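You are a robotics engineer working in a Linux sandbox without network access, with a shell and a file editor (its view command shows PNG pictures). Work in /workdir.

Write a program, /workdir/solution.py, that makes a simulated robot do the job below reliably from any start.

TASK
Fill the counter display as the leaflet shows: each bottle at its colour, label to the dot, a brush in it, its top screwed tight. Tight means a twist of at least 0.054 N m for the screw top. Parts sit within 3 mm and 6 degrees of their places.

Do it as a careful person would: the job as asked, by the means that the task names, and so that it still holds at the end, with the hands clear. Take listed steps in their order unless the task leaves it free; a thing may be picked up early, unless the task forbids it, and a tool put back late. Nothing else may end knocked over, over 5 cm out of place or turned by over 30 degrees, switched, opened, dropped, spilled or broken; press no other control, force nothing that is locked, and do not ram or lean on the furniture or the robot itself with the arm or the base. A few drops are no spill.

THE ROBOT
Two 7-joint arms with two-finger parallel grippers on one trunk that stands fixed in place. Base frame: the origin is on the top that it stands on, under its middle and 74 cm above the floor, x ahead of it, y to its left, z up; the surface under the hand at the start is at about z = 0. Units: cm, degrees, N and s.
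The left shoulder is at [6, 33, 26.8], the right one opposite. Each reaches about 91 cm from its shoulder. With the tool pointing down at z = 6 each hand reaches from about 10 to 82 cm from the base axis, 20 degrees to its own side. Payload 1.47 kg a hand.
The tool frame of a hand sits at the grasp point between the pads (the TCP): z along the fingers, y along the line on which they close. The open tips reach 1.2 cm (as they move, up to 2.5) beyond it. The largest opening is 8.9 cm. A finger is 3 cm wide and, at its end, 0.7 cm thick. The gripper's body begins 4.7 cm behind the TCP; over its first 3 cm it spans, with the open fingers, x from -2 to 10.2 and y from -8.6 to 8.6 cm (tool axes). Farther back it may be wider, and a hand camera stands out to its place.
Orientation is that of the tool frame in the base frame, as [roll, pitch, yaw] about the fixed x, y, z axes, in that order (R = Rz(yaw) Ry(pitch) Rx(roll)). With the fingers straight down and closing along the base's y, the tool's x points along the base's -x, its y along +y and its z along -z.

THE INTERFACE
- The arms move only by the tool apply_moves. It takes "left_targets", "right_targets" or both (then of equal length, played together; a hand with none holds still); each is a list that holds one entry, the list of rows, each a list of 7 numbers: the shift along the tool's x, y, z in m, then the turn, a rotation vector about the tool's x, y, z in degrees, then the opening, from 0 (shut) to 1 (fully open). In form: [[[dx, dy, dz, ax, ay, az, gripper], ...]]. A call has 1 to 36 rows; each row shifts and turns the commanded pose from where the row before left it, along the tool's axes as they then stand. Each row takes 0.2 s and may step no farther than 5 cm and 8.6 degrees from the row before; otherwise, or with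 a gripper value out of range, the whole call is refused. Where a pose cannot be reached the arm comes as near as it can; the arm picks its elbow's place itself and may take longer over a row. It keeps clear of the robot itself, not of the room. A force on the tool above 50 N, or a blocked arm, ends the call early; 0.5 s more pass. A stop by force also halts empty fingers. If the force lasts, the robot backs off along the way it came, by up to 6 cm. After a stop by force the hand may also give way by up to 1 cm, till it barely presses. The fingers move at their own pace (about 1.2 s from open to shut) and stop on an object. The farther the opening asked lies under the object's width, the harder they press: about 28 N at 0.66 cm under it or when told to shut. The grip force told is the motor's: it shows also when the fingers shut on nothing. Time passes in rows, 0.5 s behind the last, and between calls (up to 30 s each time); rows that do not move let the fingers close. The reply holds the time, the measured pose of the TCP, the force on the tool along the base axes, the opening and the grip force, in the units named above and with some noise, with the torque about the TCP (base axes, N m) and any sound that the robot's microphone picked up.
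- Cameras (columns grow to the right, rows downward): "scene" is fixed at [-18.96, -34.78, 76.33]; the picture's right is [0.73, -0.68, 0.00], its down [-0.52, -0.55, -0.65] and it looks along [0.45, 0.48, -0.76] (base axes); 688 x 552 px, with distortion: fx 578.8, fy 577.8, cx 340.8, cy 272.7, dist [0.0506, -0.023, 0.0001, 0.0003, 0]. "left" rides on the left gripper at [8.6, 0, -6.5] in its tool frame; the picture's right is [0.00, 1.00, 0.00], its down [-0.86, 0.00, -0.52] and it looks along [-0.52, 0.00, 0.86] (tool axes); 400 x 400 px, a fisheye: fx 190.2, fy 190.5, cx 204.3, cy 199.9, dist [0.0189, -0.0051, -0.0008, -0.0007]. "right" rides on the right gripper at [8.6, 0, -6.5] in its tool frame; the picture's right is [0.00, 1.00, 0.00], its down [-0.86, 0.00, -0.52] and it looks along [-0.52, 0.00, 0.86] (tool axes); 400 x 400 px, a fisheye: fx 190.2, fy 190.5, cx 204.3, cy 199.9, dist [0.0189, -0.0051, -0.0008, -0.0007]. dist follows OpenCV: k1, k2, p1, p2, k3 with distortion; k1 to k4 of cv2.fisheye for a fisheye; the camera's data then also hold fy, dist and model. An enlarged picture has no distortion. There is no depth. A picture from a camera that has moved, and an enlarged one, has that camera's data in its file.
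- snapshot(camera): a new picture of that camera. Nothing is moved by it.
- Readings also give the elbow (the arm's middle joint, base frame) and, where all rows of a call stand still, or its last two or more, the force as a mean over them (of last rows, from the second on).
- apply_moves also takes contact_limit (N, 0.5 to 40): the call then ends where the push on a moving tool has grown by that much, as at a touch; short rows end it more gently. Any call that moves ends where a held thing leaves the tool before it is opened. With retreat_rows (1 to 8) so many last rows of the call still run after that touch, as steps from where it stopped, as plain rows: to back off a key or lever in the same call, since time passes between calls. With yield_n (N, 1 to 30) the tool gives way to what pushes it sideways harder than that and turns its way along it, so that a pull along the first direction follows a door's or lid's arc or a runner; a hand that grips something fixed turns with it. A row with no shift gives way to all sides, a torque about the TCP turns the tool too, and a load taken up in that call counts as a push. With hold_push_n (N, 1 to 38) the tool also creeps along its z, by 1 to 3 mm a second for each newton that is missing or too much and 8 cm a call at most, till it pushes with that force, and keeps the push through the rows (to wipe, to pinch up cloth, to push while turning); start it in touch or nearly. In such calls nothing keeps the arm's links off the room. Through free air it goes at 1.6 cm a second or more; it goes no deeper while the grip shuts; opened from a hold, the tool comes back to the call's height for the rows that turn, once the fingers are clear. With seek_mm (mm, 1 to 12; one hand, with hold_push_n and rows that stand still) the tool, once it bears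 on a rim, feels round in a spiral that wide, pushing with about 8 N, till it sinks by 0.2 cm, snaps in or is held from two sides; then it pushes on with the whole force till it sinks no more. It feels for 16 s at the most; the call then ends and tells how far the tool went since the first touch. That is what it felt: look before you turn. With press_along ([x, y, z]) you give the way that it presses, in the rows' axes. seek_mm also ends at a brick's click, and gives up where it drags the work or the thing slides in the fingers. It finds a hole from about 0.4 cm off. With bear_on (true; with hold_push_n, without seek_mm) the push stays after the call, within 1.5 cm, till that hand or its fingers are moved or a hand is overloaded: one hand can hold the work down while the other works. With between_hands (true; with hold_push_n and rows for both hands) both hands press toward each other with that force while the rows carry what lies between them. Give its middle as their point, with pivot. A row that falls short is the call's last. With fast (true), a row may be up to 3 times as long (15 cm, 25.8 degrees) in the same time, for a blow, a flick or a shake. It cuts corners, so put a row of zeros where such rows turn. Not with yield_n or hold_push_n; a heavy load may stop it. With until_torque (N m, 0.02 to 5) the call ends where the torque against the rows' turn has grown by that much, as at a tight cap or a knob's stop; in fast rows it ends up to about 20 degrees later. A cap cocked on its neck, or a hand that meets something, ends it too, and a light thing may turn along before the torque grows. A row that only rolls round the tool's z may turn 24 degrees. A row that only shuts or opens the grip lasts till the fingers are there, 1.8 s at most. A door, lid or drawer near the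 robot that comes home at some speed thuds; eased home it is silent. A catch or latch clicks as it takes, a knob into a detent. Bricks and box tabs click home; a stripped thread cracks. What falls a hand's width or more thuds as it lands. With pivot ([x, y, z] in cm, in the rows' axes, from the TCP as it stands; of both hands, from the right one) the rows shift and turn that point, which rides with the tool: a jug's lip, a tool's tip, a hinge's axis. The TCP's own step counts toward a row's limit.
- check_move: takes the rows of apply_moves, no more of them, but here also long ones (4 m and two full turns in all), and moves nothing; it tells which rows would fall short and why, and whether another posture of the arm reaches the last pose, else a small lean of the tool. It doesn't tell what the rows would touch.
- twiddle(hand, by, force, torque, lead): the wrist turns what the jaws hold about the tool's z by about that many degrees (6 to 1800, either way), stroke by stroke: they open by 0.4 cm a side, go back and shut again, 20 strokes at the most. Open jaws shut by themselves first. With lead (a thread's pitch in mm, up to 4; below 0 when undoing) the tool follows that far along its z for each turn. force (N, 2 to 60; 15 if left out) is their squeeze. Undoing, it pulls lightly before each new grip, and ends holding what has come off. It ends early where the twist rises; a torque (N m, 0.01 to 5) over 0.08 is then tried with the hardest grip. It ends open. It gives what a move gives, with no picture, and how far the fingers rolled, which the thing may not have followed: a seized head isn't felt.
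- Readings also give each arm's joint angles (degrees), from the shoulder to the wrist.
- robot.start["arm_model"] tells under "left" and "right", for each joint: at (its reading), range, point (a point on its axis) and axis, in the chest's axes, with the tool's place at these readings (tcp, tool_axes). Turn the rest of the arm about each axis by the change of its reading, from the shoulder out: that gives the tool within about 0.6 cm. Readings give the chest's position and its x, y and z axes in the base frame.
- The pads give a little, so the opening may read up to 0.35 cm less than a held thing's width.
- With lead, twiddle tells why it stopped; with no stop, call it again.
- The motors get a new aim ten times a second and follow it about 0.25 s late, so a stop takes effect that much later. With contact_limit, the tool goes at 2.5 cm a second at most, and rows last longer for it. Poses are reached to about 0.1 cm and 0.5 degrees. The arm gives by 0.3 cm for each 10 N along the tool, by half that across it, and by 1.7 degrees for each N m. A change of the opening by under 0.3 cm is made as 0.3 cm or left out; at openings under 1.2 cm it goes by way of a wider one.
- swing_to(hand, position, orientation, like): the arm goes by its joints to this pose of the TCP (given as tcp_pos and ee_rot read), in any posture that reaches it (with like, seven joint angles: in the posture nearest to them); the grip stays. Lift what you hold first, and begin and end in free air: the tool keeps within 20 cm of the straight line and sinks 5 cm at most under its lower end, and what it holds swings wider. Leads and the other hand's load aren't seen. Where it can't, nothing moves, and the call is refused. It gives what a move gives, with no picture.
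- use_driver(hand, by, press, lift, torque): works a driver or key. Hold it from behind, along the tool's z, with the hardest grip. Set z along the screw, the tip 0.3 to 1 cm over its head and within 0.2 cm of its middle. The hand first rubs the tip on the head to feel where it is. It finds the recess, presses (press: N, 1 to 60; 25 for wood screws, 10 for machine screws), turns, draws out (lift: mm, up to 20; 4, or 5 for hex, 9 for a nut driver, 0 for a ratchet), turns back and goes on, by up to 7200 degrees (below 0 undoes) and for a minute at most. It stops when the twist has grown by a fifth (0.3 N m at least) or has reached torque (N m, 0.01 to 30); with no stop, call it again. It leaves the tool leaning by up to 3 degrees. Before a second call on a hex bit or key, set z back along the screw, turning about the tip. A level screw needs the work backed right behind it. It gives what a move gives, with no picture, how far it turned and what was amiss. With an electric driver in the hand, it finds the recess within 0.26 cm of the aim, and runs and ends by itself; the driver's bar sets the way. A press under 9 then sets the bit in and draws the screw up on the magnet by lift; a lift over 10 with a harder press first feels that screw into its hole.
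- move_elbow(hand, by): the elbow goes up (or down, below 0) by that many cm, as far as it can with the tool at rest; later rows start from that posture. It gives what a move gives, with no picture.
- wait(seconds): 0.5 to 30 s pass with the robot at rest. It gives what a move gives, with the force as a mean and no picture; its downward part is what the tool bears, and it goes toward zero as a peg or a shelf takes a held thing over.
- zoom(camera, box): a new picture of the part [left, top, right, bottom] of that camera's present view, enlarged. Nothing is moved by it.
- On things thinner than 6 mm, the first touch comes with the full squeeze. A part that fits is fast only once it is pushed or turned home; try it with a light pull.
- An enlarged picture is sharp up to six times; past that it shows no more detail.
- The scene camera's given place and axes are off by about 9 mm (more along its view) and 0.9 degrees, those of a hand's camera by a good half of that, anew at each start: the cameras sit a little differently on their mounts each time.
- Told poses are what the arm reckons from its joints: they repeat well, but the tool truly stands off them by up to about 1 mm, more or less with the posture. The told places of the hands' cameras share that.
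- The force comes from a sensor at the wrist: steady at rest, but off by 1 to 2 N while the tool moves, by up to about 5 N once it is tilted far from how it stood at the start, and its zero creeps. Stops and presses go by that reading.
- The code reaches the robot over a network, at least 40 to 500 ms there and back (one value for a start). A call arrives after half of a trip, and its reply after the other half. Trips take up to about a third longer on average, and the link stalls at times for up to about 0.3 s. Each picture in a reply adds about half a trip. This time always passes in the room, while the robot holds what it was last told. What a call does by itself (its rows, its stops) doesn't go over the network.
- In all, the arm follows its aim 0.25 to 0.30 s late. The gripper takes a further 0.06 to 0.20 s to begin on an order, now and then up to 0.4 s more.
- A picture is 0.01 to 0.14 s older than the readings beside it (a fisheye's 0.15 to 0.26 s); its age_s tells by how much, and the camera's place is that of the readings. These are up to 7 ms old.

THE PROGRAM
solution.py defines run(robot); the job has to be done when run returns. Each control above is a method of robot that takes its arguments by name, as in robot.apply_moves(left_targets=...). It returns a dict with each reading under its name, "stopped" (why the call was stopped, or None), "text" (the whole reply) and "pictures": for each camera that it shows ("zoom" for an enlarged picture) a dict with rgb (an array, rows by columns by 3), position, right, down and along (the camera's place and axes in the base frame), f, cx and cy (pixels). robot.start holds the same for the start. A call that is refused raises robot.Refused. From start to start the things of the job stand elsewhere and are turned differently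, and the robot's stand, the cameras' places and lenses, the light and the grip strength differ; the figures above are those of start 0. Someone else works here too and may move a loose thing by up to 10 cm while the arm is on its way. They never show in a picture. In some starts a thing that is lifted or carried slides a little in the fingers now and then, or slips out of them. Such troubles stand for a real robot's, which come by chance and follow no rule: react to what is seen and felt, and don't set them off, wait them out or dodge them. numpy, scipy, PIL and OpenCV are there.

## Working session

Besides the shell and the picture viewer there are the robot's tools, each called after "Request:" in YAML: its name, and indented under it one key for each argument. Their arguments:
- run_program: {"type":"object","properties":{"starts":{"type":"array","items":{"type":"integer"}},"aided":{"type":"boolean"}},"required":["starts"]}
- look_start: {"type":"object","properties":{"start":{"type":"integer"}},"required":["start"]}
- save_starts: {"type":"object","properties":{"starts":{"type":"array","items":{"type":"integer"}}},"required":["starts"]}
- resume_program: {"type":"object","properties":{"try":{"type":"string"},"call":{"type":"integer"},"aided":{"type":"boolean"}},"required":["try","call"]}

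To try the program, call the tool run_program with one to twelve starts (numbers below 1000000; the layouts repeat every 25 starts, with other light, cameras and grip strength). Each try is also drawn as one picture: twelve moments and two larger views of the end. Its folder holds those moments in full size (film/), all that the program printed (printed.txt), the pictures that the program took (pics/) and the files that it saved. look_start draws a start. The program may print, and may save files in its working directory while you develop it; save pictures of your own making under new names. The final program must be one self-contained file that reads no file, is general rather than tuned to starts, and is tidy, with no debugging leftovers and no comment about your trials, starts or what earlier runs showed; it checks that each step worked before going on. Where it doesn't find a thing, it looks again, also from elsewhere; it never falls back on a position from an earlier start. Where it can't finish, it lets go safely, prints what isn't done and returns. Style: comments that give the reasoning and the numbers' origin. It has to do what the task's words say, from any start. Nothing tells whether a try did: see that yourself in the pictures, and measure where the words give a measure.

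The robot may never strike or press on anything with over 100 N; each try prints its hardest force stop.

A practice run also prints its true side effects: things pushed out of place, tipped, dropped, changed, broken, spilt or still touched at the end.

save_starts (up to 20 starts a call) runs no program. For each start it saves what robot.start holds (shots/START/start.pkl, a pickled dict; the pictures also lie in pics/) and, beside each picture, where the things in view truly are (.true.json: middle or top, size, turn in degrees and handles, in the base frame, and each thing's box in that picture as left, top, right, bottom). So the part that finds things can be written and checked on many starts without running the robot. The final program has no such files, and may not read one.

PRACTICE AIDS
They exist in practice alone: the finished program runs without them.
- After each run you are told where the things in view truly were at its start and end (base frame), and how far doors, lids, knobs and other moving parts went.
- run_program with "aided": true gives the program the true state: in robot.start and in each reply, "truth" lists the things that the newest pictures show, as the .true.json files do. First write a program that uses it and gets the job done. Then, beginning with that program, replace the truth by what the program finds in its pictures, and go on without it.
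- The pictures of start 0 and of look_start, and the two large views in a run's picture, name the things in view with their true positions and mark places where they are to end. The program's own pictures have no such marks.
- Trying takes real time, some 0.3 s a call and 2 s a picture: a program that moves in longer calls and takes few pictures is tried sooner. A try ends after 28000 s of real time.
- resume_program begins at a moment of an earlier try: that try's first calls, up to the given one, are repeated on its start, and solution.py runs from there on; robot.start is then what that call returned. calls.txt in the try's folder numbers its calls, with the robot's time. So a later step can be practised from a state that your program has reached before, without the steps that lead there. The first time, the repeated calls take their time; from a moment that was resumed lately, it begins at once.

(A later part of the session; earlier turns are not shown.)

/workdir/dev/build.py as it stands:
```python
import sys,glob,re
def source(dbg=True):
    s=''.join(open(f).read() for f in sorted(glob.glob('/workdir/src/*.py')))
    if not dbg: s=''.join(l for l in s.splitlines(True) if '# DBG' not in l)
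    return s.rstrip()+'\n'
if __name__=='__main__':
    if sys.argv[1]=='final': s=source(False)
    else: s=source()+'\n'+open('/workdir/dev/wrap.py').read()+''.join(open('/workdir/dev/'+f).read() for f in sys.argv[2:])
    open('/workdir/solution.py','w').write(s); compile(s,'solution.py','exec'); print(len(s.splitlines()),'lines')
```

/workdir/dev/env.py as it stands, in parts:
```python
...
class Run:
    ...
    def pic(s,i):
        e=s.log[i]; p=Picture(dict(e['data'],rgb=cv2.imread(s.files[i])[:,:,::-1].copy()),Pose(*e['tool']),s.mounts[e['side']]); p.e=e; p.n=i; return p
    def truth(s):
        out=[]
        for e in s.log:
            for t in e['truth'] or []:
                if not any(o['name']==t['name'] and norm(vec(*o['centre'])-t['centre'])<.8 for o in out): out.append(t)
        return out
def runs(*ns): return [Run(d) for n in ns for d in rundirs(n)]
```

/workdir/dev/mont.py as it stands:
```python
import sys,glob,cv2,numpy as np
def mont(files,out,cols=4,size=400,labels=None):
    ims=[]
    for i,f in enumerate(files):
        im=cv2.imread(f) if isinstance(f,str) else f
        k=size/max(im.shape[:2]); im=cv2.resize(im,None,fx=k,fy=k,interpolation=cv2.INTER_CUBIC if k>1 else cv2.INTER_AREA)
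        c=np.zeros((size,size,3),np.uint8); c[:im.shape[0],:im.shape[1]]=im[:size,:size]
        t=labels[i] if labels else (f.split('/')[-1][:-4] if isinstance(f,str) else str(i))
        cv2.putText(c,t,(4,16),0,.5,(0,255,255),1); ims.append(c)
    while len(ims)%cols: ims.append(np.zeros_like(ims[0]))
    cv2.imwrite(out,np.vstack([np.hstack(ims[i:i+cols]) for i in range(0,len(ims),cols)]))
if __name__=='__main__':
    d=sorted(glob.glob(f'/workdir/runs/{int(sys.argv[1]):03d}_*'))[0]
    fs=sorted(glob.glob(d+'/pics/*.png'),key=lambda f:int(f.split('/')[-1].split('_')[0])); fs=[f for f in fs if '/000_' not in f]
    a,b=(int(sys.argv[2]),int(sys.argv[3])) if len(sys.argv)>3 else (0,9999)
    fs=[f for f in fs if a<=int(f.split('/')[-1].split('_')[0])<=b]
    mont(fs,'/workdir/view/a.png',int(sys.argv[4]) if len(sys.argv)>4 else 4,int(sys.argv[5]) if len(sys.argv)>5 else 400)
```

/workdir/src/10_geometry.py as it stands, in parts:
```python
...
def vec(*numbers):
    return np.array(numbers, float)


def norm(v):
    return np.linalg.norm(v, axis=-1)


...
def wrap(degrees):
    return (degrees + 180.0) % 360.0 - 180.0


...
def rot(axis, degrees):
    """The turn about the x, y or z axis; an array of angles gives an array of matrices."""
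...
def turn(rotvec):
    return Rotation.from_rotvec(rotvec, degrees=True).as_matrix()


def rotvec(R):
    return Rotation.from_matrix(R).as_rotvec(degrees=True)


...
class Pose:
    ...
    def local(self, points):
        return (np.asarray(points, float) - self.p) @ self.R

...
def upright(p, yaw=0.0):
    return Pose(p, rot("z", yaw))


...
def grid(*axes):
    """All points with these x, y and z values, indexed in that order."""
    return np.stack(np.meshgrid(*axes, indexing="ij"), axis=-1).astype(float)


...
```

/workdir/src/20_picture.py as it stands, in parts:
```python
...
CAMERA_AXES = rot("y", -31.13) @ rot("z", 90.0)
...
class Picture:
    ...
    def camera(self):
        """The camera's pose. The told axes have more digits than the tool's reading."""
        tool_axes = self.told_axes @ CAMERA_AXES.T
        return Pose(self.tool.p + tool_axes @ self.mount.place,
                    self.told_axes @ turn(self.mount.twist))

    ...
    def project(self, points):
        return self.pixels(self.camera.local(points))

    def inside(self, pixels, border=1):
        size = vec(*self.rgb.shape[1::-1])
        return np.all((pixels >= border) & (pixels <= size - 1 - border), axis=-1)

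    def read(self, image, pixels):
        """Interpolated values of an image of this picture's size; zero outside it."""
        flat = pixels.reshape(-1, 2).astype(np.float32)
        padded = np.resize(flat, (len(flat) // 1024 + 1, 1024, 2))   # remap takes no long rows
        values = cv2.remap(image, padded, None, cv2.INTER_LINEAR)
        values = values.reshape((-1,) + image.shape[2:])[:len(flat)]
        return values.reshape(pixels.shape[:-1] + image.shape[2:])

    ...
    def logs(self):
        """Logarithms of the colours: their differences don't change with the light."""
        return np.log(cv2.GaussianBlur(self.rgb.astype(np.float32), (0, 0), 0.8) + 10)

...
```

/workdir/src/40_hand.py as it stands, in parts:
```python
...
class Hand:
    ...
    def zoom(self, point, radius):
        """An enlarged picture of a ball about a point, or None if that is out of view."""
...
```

View /workdir/view/a.png

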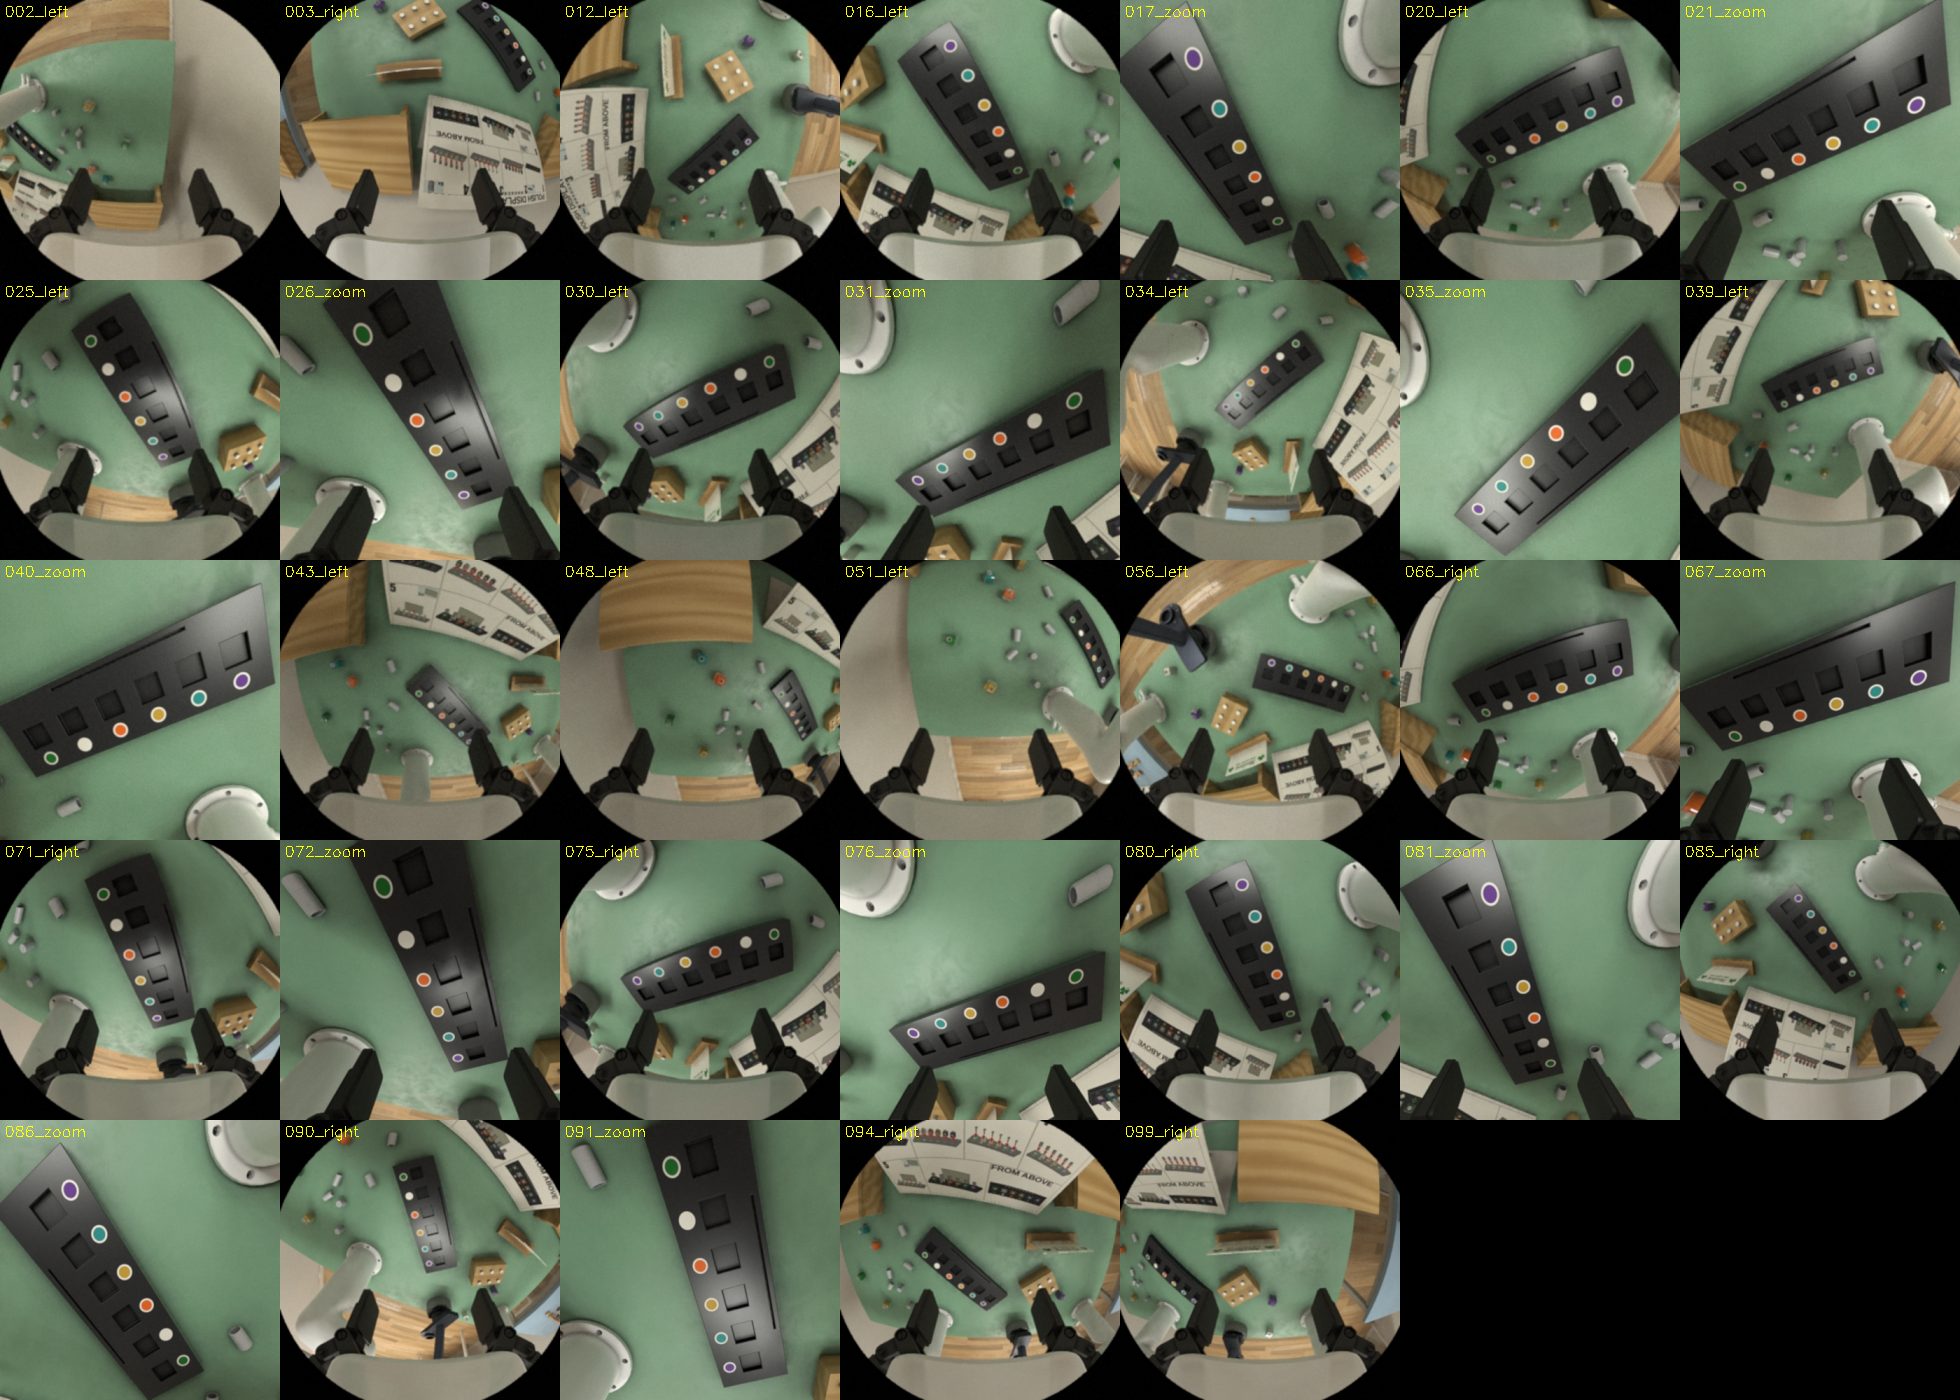

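View /workdir/start0/pics/000_scene.png

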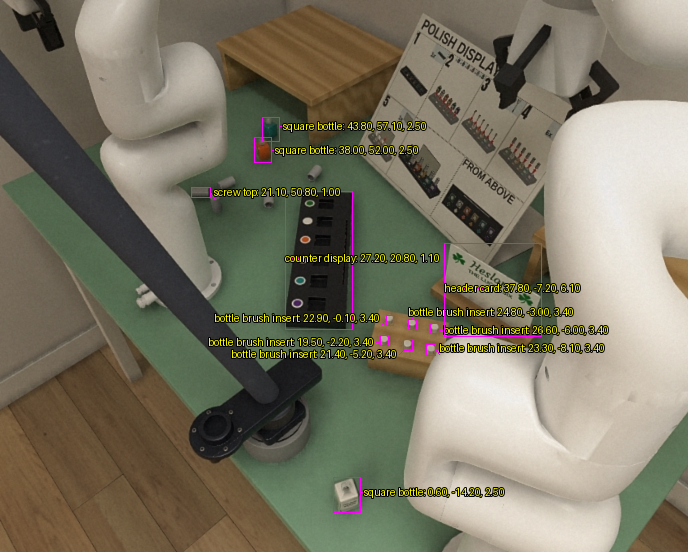

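```bash
cd /workdir; cat > dev/t8.py <<'E'
from env import *
for r in runs(18):
    print('==',r.n)
    T=r.truth()
    for t in sorted(T,key=lambda t:t['name']):
        if 'brush insert' in t['name']: continue
        print('  ',t['name'][:14],t['centre'],t.get('size'),t.get('yaw'), [k for k in t if k not in('name','centre','size','yaw','box')] if r.n==0 else '')
E
cd dev; python3 t8.py | head -70; cat ../shots/0/pics/*scene.true.json | head -c 900
```

```text
== 0
   counter displa [27.2, 20.8, 1.1] [32.0, 10.0, 2.2] -135.0 ['tilt', 'foot_top_z']
   header card [37.8, -7.2, 6.1] [16.0, 0.2, 11.0] -87.0 ['tilt', 'foot_top_z']
   screw top [13.1, 43.3, 1.7] [1.9, 1.9, 3.4] -76.0 ['tilt', 'foot_top_z']
   screw top [21.1, 50.8, 1.0] [1.9, 1.9, 3.4] 136.0 ['tilt', 'foot_top_z']
   screw top [29.6, 39.5, 1.0] [1.9, 1.9, 3.4] -129.0 ['tilt', 'foot_top_z']
   screw top [21.0, 45.0, 1.7] [1.9, 1.9, 3.4] -68.0 ['tilt', 'foot_top_z']
   square bottle [25.1, 67.2, 2.5] [2.8, 2.8, 4.9] -108.0 ['tilt', 'foot_top_z']
   square bottle [0.6, -14.2, 2.5] [2.8, 2.8, 4.9] -24.0 ['tilt', 'foot_top_z']
   square bottle [38.0, 52.0, 2.5] [2.8, 2.8, 4.9] -110.0 ['tilt', 'foot_top_z']
   square bottle [11.8, 56.5, 2.5] [2.8, 2.8, 4.9] -119.0 ['tilt', 'foot_top_z']
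   square bottle [43.8, 57.1, 2.5] [2.8, 2.8, 4.9] 94.0 ['tilt', 'foot_top_z']
   square bottle [17.6, -14.8, 2.5] [2.8, 2.8, 4.9] -111.0 ['tilt', 'foot_top_z']
== 5
   counter displa [16.5, 16.2, 1.1] [32.0, 10.0, 2.2] 19.0 
   header card [30.5, -11.5, 6.1] [16.0, 0.2, 11.0] -71.0 
   screw top [18.1, 39.5, 1.7] [1.9, 1.9, 3.4] -109.0 
   screw top [24.9, 32.4, 1.0] [1.9, 1.9, 3.4] 74.0 
   screw top [26.2, 48.6, 1.0] [1.9, 1.9, 3.4] -65.0 
   screw top [17.2, 31.0, 1.0] [1.9, 1.9, 3.4] 46.0 
   screw top [-1.9, 40.6, 1.0] [1.9, 1.9, 3.4] 9.0 
   square bottle [4.3, 49.5, 2.5] [2.8, 2.8, 4.9] 76.0 
   square bottle [-5.0, -9.9, 2.5] [2.8, 2.8, 4.9] 55.0 
   square bottle [21.1, 48.4, 2.5] [2.8, 2.8, 4.9] 55.0 
   square bottle [4.4, 42.6, 2.5] [2.8, 2.8, 4.9] -80.0 
   square bottle [27.0, 56.4, 2.5] [2.8, 2.8, 4.9] -173.0 
   square bottle [16.2, -28.7, 2.5] [2.8, 2.8, 4.9] -150.0 
== 6
   counter displa [15.8, -8.5, 1.1] [32.0, 10.0, 2.2] -90.0 
   header card [35.0, -26.1, 6.1] [16.0, 0.2, 11.0] -84.0 
   screw top [9.4, 13.0, 1.0] [1.9, 1.9, 3.4] -80.0 
   screw top [6.1, 6.3, 1.7] [1.9, 1.9, 3.4] -122.0 
   screw top [13.8, 13.0, 1.7] [1.9, 1.9, 3.4] -109.0 
   screw top [31.0, 11.9, 1.7] [1.9, 1.9, 3.4] -93.0 
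   square bottle [36.6, 23.6, 2.5] [2.8, 2.8, 4.9] 53.0 
   square bottle [14.2, -44.9, 2.5] [2.8, 2.8, 4.9] 100.0 
   square bottle [29.6, 16.1, 2.5] [2.8, 2.8, 4.9] -104.0 
   square bottle [13.2, 25.0, 2.5] [2.8, 2.8, 4.9] -138.0 
   square bottle [29.0, 29.4, 2.5] [2.8, 2.8, 4.9] 63.0 
   square bottle [31.6, -42.4, 2.5] [2.8, 2.8, 4.9] -114.0 
== 13
   counter displa [23.2, -0.6, 1.1] [32.0, 10.0, 2.2] -85.0 
   header card [35.6, -29.7, 6.1] [16.0, 0.2, 11.0] -88.0 
   screw top [12.5, 10.0, 1.0] [1.9, 1.9, 3.4] 140.0 
   screw top [12.5, 21.7, 1.7] [1.9, 1.9, 3.4] -62.0 
   square bottle [12.9, 40.9, 2.5] [2.8, 2.8, 4.9] 80.0 
   square bottle [9.7, -12.7, 2.5] [2.8, 2.8, 4.9] 169.0 
   square bottle [14.5, 27.6, 2.5] [2.8, 2.8, 4.9] -159.0 
   square bottle [21.1, 33.4, 2.5] [2.8, 2.8, 4.9] -99.0 
   square bottle [15.7, 34.8, 2.5] [2.8, 2.8, 4.9] 4.0 
   square bottle [25.1, -36.4, 2.5] [2.8, 2.8, 4.9] -23.0 
== 20
   counter displa [26.4, 4.0, 1.1] [32.0, 10.0, 2.2] -179.0 
   header card [39.0, -12.2, 6.1] [16.0, 0.2, 11.0] -85.0 
   screw top [8.9, 15.0, 1.0] [1.9, 1.9, 3.4] -37.0 
   screw top [-0.4, 24.6, 1.0] [1.9, 1.9, 3.4] 89.0 
   screw top [19.6, 21.6, 1.0] [1.9, 1.9, 3.4] 80.0 
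   square bottle [12.7, 49.6, 2.5] [2.8, 2.8, 4.9] -68.0 
   square bottle [0.5, -19.1, 2.5] [2.8, 2.8, 4.9] -59.0 
   square bottle [16.9, 32.3, 2.5] [2.8, 2.8, 4.9] -97.0 
   square bottle [12.3, 41.7, 2.5] [2.8, 2.8, 4.9] -100.0 
   square bottle [28.2, 49.0, 2.5] [2.8, 2.8, 4.9] 95.0 
   square bottle [10.6, -24.9, 2.5] [2.8, 2.8, 4.9] -103.0 
== 24
   counter displa [22.7, -20.7, 1.1] [32.0, 10.0, 2.2] -85.0 
   header card [38.4, -42.0, 6.1] [16.0, 0.2, 11.0] -90.0 
   screw top [3.9, -8.2, 1.0] [1.9, 1.9, 3.4] -37.0 
   screw top [8.8, -0.9, 1.7] [1.9, 1.9, 3.4] -70.0 
   square bottle [12.8, 20.7, 2.5] [2.8, 2.8, 4.9] 151.0 
   square bottle [21.8, -62.1, 2.5] [2.8, 2.8, 4.9] -115.0 
{"time_s": 0.0, "things": [{"name": "counter display", "centre": [27.2, 20.8, 1.1], "size": [32.0, 10.0, 2.2], "yaw": -135.0, "tilt": 0, "foot_top_z": [0.0, 2.2], "box": [285, 191, 352, 329]}, {"name": "square bottle", "centre": [25.1, 67.2, 2.5], "size": [2.8, 2.8, 4.9], "yaw": -108.0, "tilt": 0, "foot_top_z": [0.0, 4.9]}, {"name": "bottle brush insert", "centre": [19.5, -2.2, 3.4], "size": [1.2, 1.2, 5.2], "yaw": -57.0, "tilt": 0, "foot_top_z": [0.8, 6.0], "box": [380, 335, 388, 345]}, {"name": "square bottle", "centre": [0.6, -14.2, 2.5], "size": [2.8, 2.8, 4.9], "yaw": -24.0, "tilt": 0, "foot_top_z": [0.0, 4.9], "box": [333, 477, 360, 512]}, {"name": "bottle brush insert", "centre": [21.4, -5.2, 3.4], "size": [1.2, 1.2, 5.2], "yaw": -57.0, "tilt": 0, "foot_top_z": [0.8, 6.0], "box": [403, 339, 412, 350]}, {"name": "square bottle", "centre": [38.0, 52.0, 2.5], "size": [2.8, 2.8, 4.9],
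```

```bash
cd /workdir; for d in runs/00[1-9]* runs/01[0-6]*; do echo -n "$d:$(ls $d/pics/*zoom.png 2>/dev/null | wc -l) "; done; python3 - <<'E'
import sys,glob
sys.path.insert(0,'dev')
from mont import mont
fs=sorted(glob.glob('runs/00[2-6]*/pics/*zoom.png'))
print(len(fs)); fs=fs[::max(1,len(fs)//24)][:24]
mont(fs,'view/a.png',6,300,[f[5:8]+' '+f.split('/')[-1][:3] for f in fs])
E
```

```text
runs/002_start1:0 runs/004_start14:7 runs/005_start13:9 runs/006_start13:34 runs/007_start13:15 runs/008_start13:22 runs/009_start13:5 runs/010_start13:16 runs/011_start13:9 runs/012_start13:2 runs/013_start13:14 runs/014_start13:17 runs/015_start13:13 runs/016_start13:16 50
```

View /workdir/view/a.png

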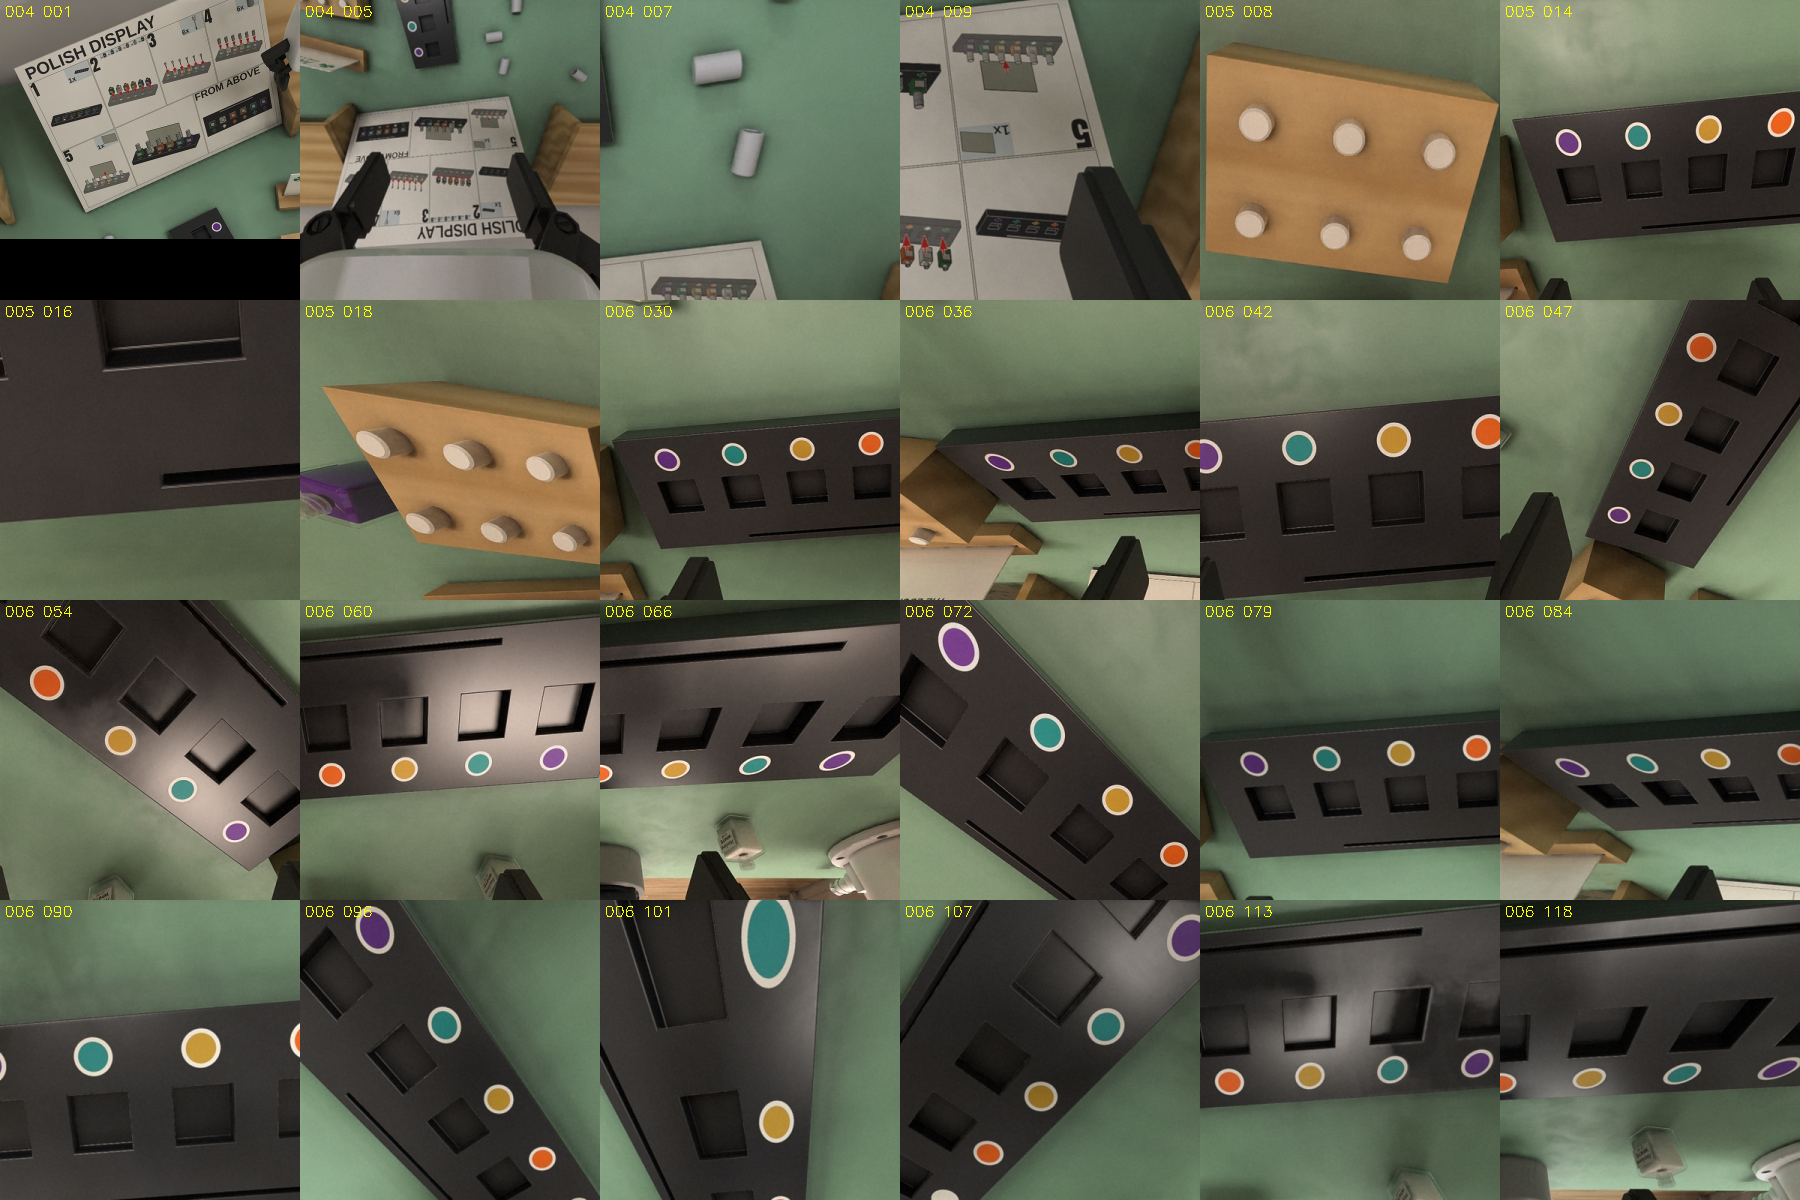

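```bash
cd /workdir; cat > dev/t9.py <<'E'
from env import *
def fixed_runs(n=18):
    out=runs(n)
    for r in out:
        yaw=[t for t in r.truth() if 'display' in t['name']][0]['yaw']
        for l in open(r.d+'/trace.txt'):
            if ' mount ' in l:
                side=l.split()[2]; fy=float(l.split(']')[3].split()[0]); d=wrap(yaw-fy); m=r.mounts[side]
                Q=rot('z',-d); m.place=Q@m.place; m.twist=rotvec(CAMERA_AXES.T@Q@CAMERA_AXES@turn(m.twist))
                r.dp=vec(*map(float,l.split('[')[3].split(']')[0].split()))
        r.display=upright(r.dp,yaw)
    return out
if __name__=='__main__':
  ims=[]
  for r in fixed_runs():
    print(r.n,[(m.place,m.twist) for m in r.mounts.values()])
    P=[r.pic(i) for i,e in enumerate(r.log) if e['data'].get('model')=='fisheye']
    pts=grid(np.arange(-12,62,.33),r.dp[1]+np.arange(-66,66,.33),[1.0])[:,:,0]
    A=[];C=[]
    for p in P:
        px=p.project(pts); v=p.camera.local(pts); ok=p.inside(px,3)&(v[...,2]>.5*norm(v))&(norm(v)<62)
        A.append(np.where(ok,p.read(p.apart,px),np.nan)); C.append(p.read(p.rgb,px))
    A=np.array(A); C=np.array(C); S=np.sort(np.nan_to_num(A,nan=1.0),axis=0)
    i=np.nan_to_num(A,nan=2).argmin(0); col=np.take_along_axis(C,i[None,...,None],0)[0]
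    ims+=[np.vstack([col[::-1,::-1,::-1],np.uint8(255*S[0])[::-1,::-1,None].repeat(3,2)])]
  cv2.imwrite('/workdir/view/a.png',cv2.resize(np.vstack([np.hstack([i[:450,:399] for i in ims[k:k+3]]) for k in(0,3)]),None,fx=1.5,fy=1.5))
E
cd dev; python3 t9.py
```

```text
0 [(array([ 8.8 ,  0.12, -6.41]), array([-0.26,  0.19, -0.59])), (array([ 9.  , -0.21, -6.63]), array([-0.15,  0.26,  0.  ]))]
5 [(array([ 8.73, -0.5 , -6.34]), array([-0.24, -1.23,  0.21])), (array([ 8.43, -0.07, -6.35]), array([-0.43, -0.22,  0.25]))]
6 [(array([ 9.14, -0.02, -6.98]), array([ 0.21, -0.04, -0.07])), (array([ 8.28, -0.33, -6.69]), array([ 0.27, -0.32, -0.59]))]
13 [(array([ 8.36, -0.06, -5.26]), array([-0.35, -0.27, -0.42])), (array([ 8.89, -0.33, -7.58]), array([-0.14,  0.6 ,  0.07]))]
20 [(array([ 8.39,  0.05, -6.69]), array([-0.29, -0.54,  0.53])), (array([ 8.56,  0.27, -6.81]), array([ 0.38, -0.35,  0.1 ]))]
24 [(array([ 8.14, -0.06, -6.25]), array([-0.4 ,  0.76, -0.48])), (array([ 9.08,  0.68, -7.31]), array([-0.16,  0.39, -0.93]))]
```

View /workdir/view/a.png

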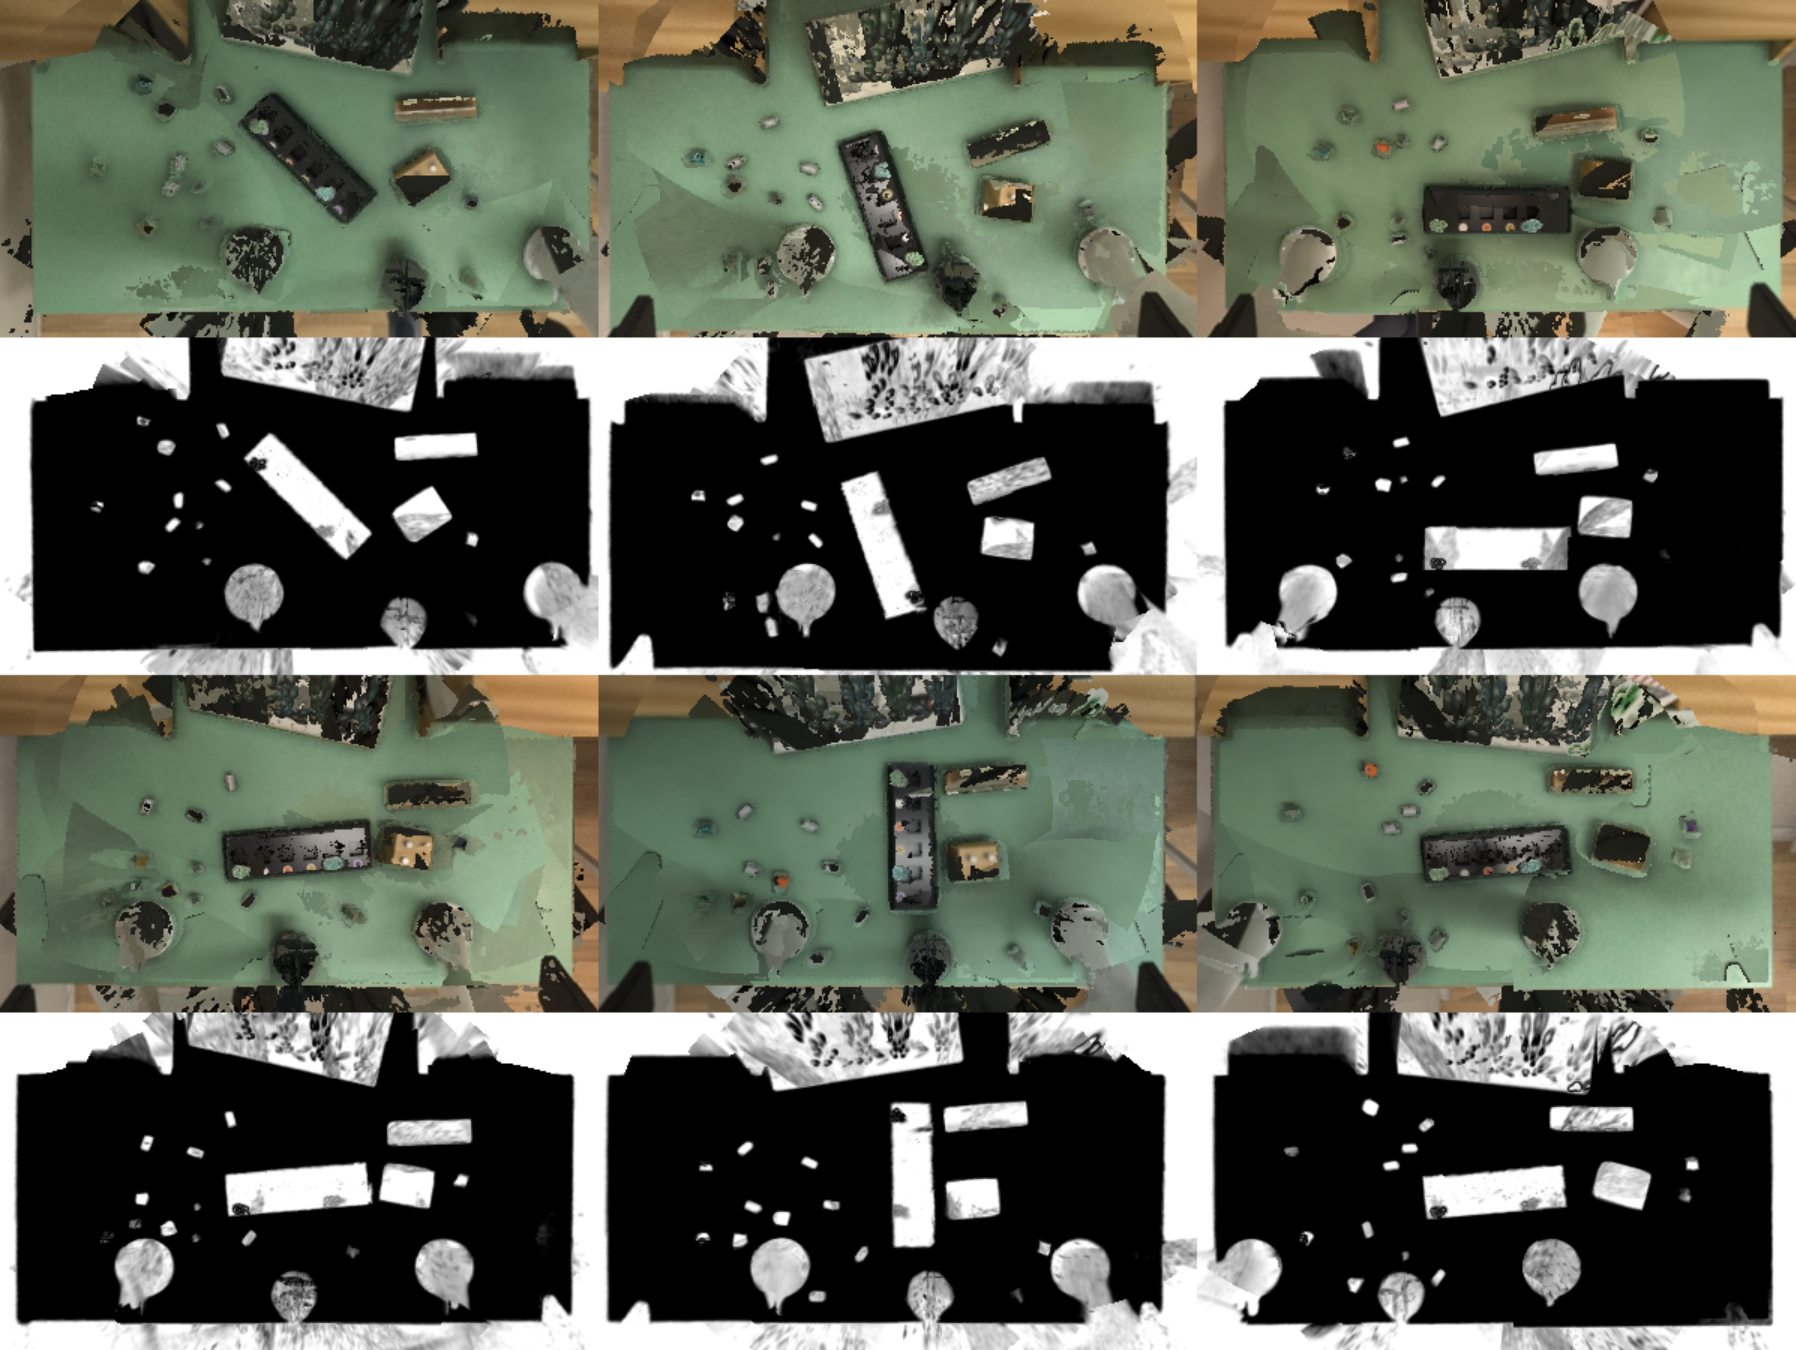

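```bash
cd /workdir; cat > dev/t10.py <<'E'
from t9 import *
def apart2(p):
    b=p.logs[...,1]; w=(p.apart<.4).astype(np.float32)*(b>3.3)
    sm=lambda a: cv2.GaussianBlur(a,(0,0),8)
    bg=sm(b*w)/(sm(w)+1e-3)
    return np.maximum(p.apart,np.clip((np.abs(bg-b)-.15)/.35,0,1)).astype(np.float32)
ims=[]
for r in fixed_runs():
    P=[r.pic(i) for i,e in enumerate(r.log) if e['data'].get('model')=='fisheye']
    row=[]
    E=[]
    for z in (1.0,2.4):
        pts=grid(np.arange(-12,56,.33),r.dp[1]+np.arange(-66,66,.33),[z])[:,:,0]
        A=[]
        for p in P:
            px=p.project(pts); v=p.camera.local(pts); ok=p.inside(px,3)&(v[...,2]>.5*norm(v))&(norm(v)<62)
            A.append(np.where(ok,p.read(apart2(p),px),np.nan))
        A=np.array(A); n=np.isfinite(A).sum(0); S=np.sort(np.nan_to_num(A,nan=1.0),axis=0)
        k=np.maximum(1,(n*.3).astype(int)); E.append(np.take_along_axis(np.cumsum(S,0),k[None]-1,0)[0]/k)
    im=np.uint8(255*np.dstack([E[0],E[1],E[1]]))[::-1,::-1]
    ims.append(im[:204,:399])
cv2.imwrite('/workdir/view/a.png',cv2.resize(np.vstack([np.hstack(ims[k:k+2]) for k in(0,2,4)]),None,fx=2,fy=2))
E
cd dev; python3 t10.py
```

```text
(no output)
```

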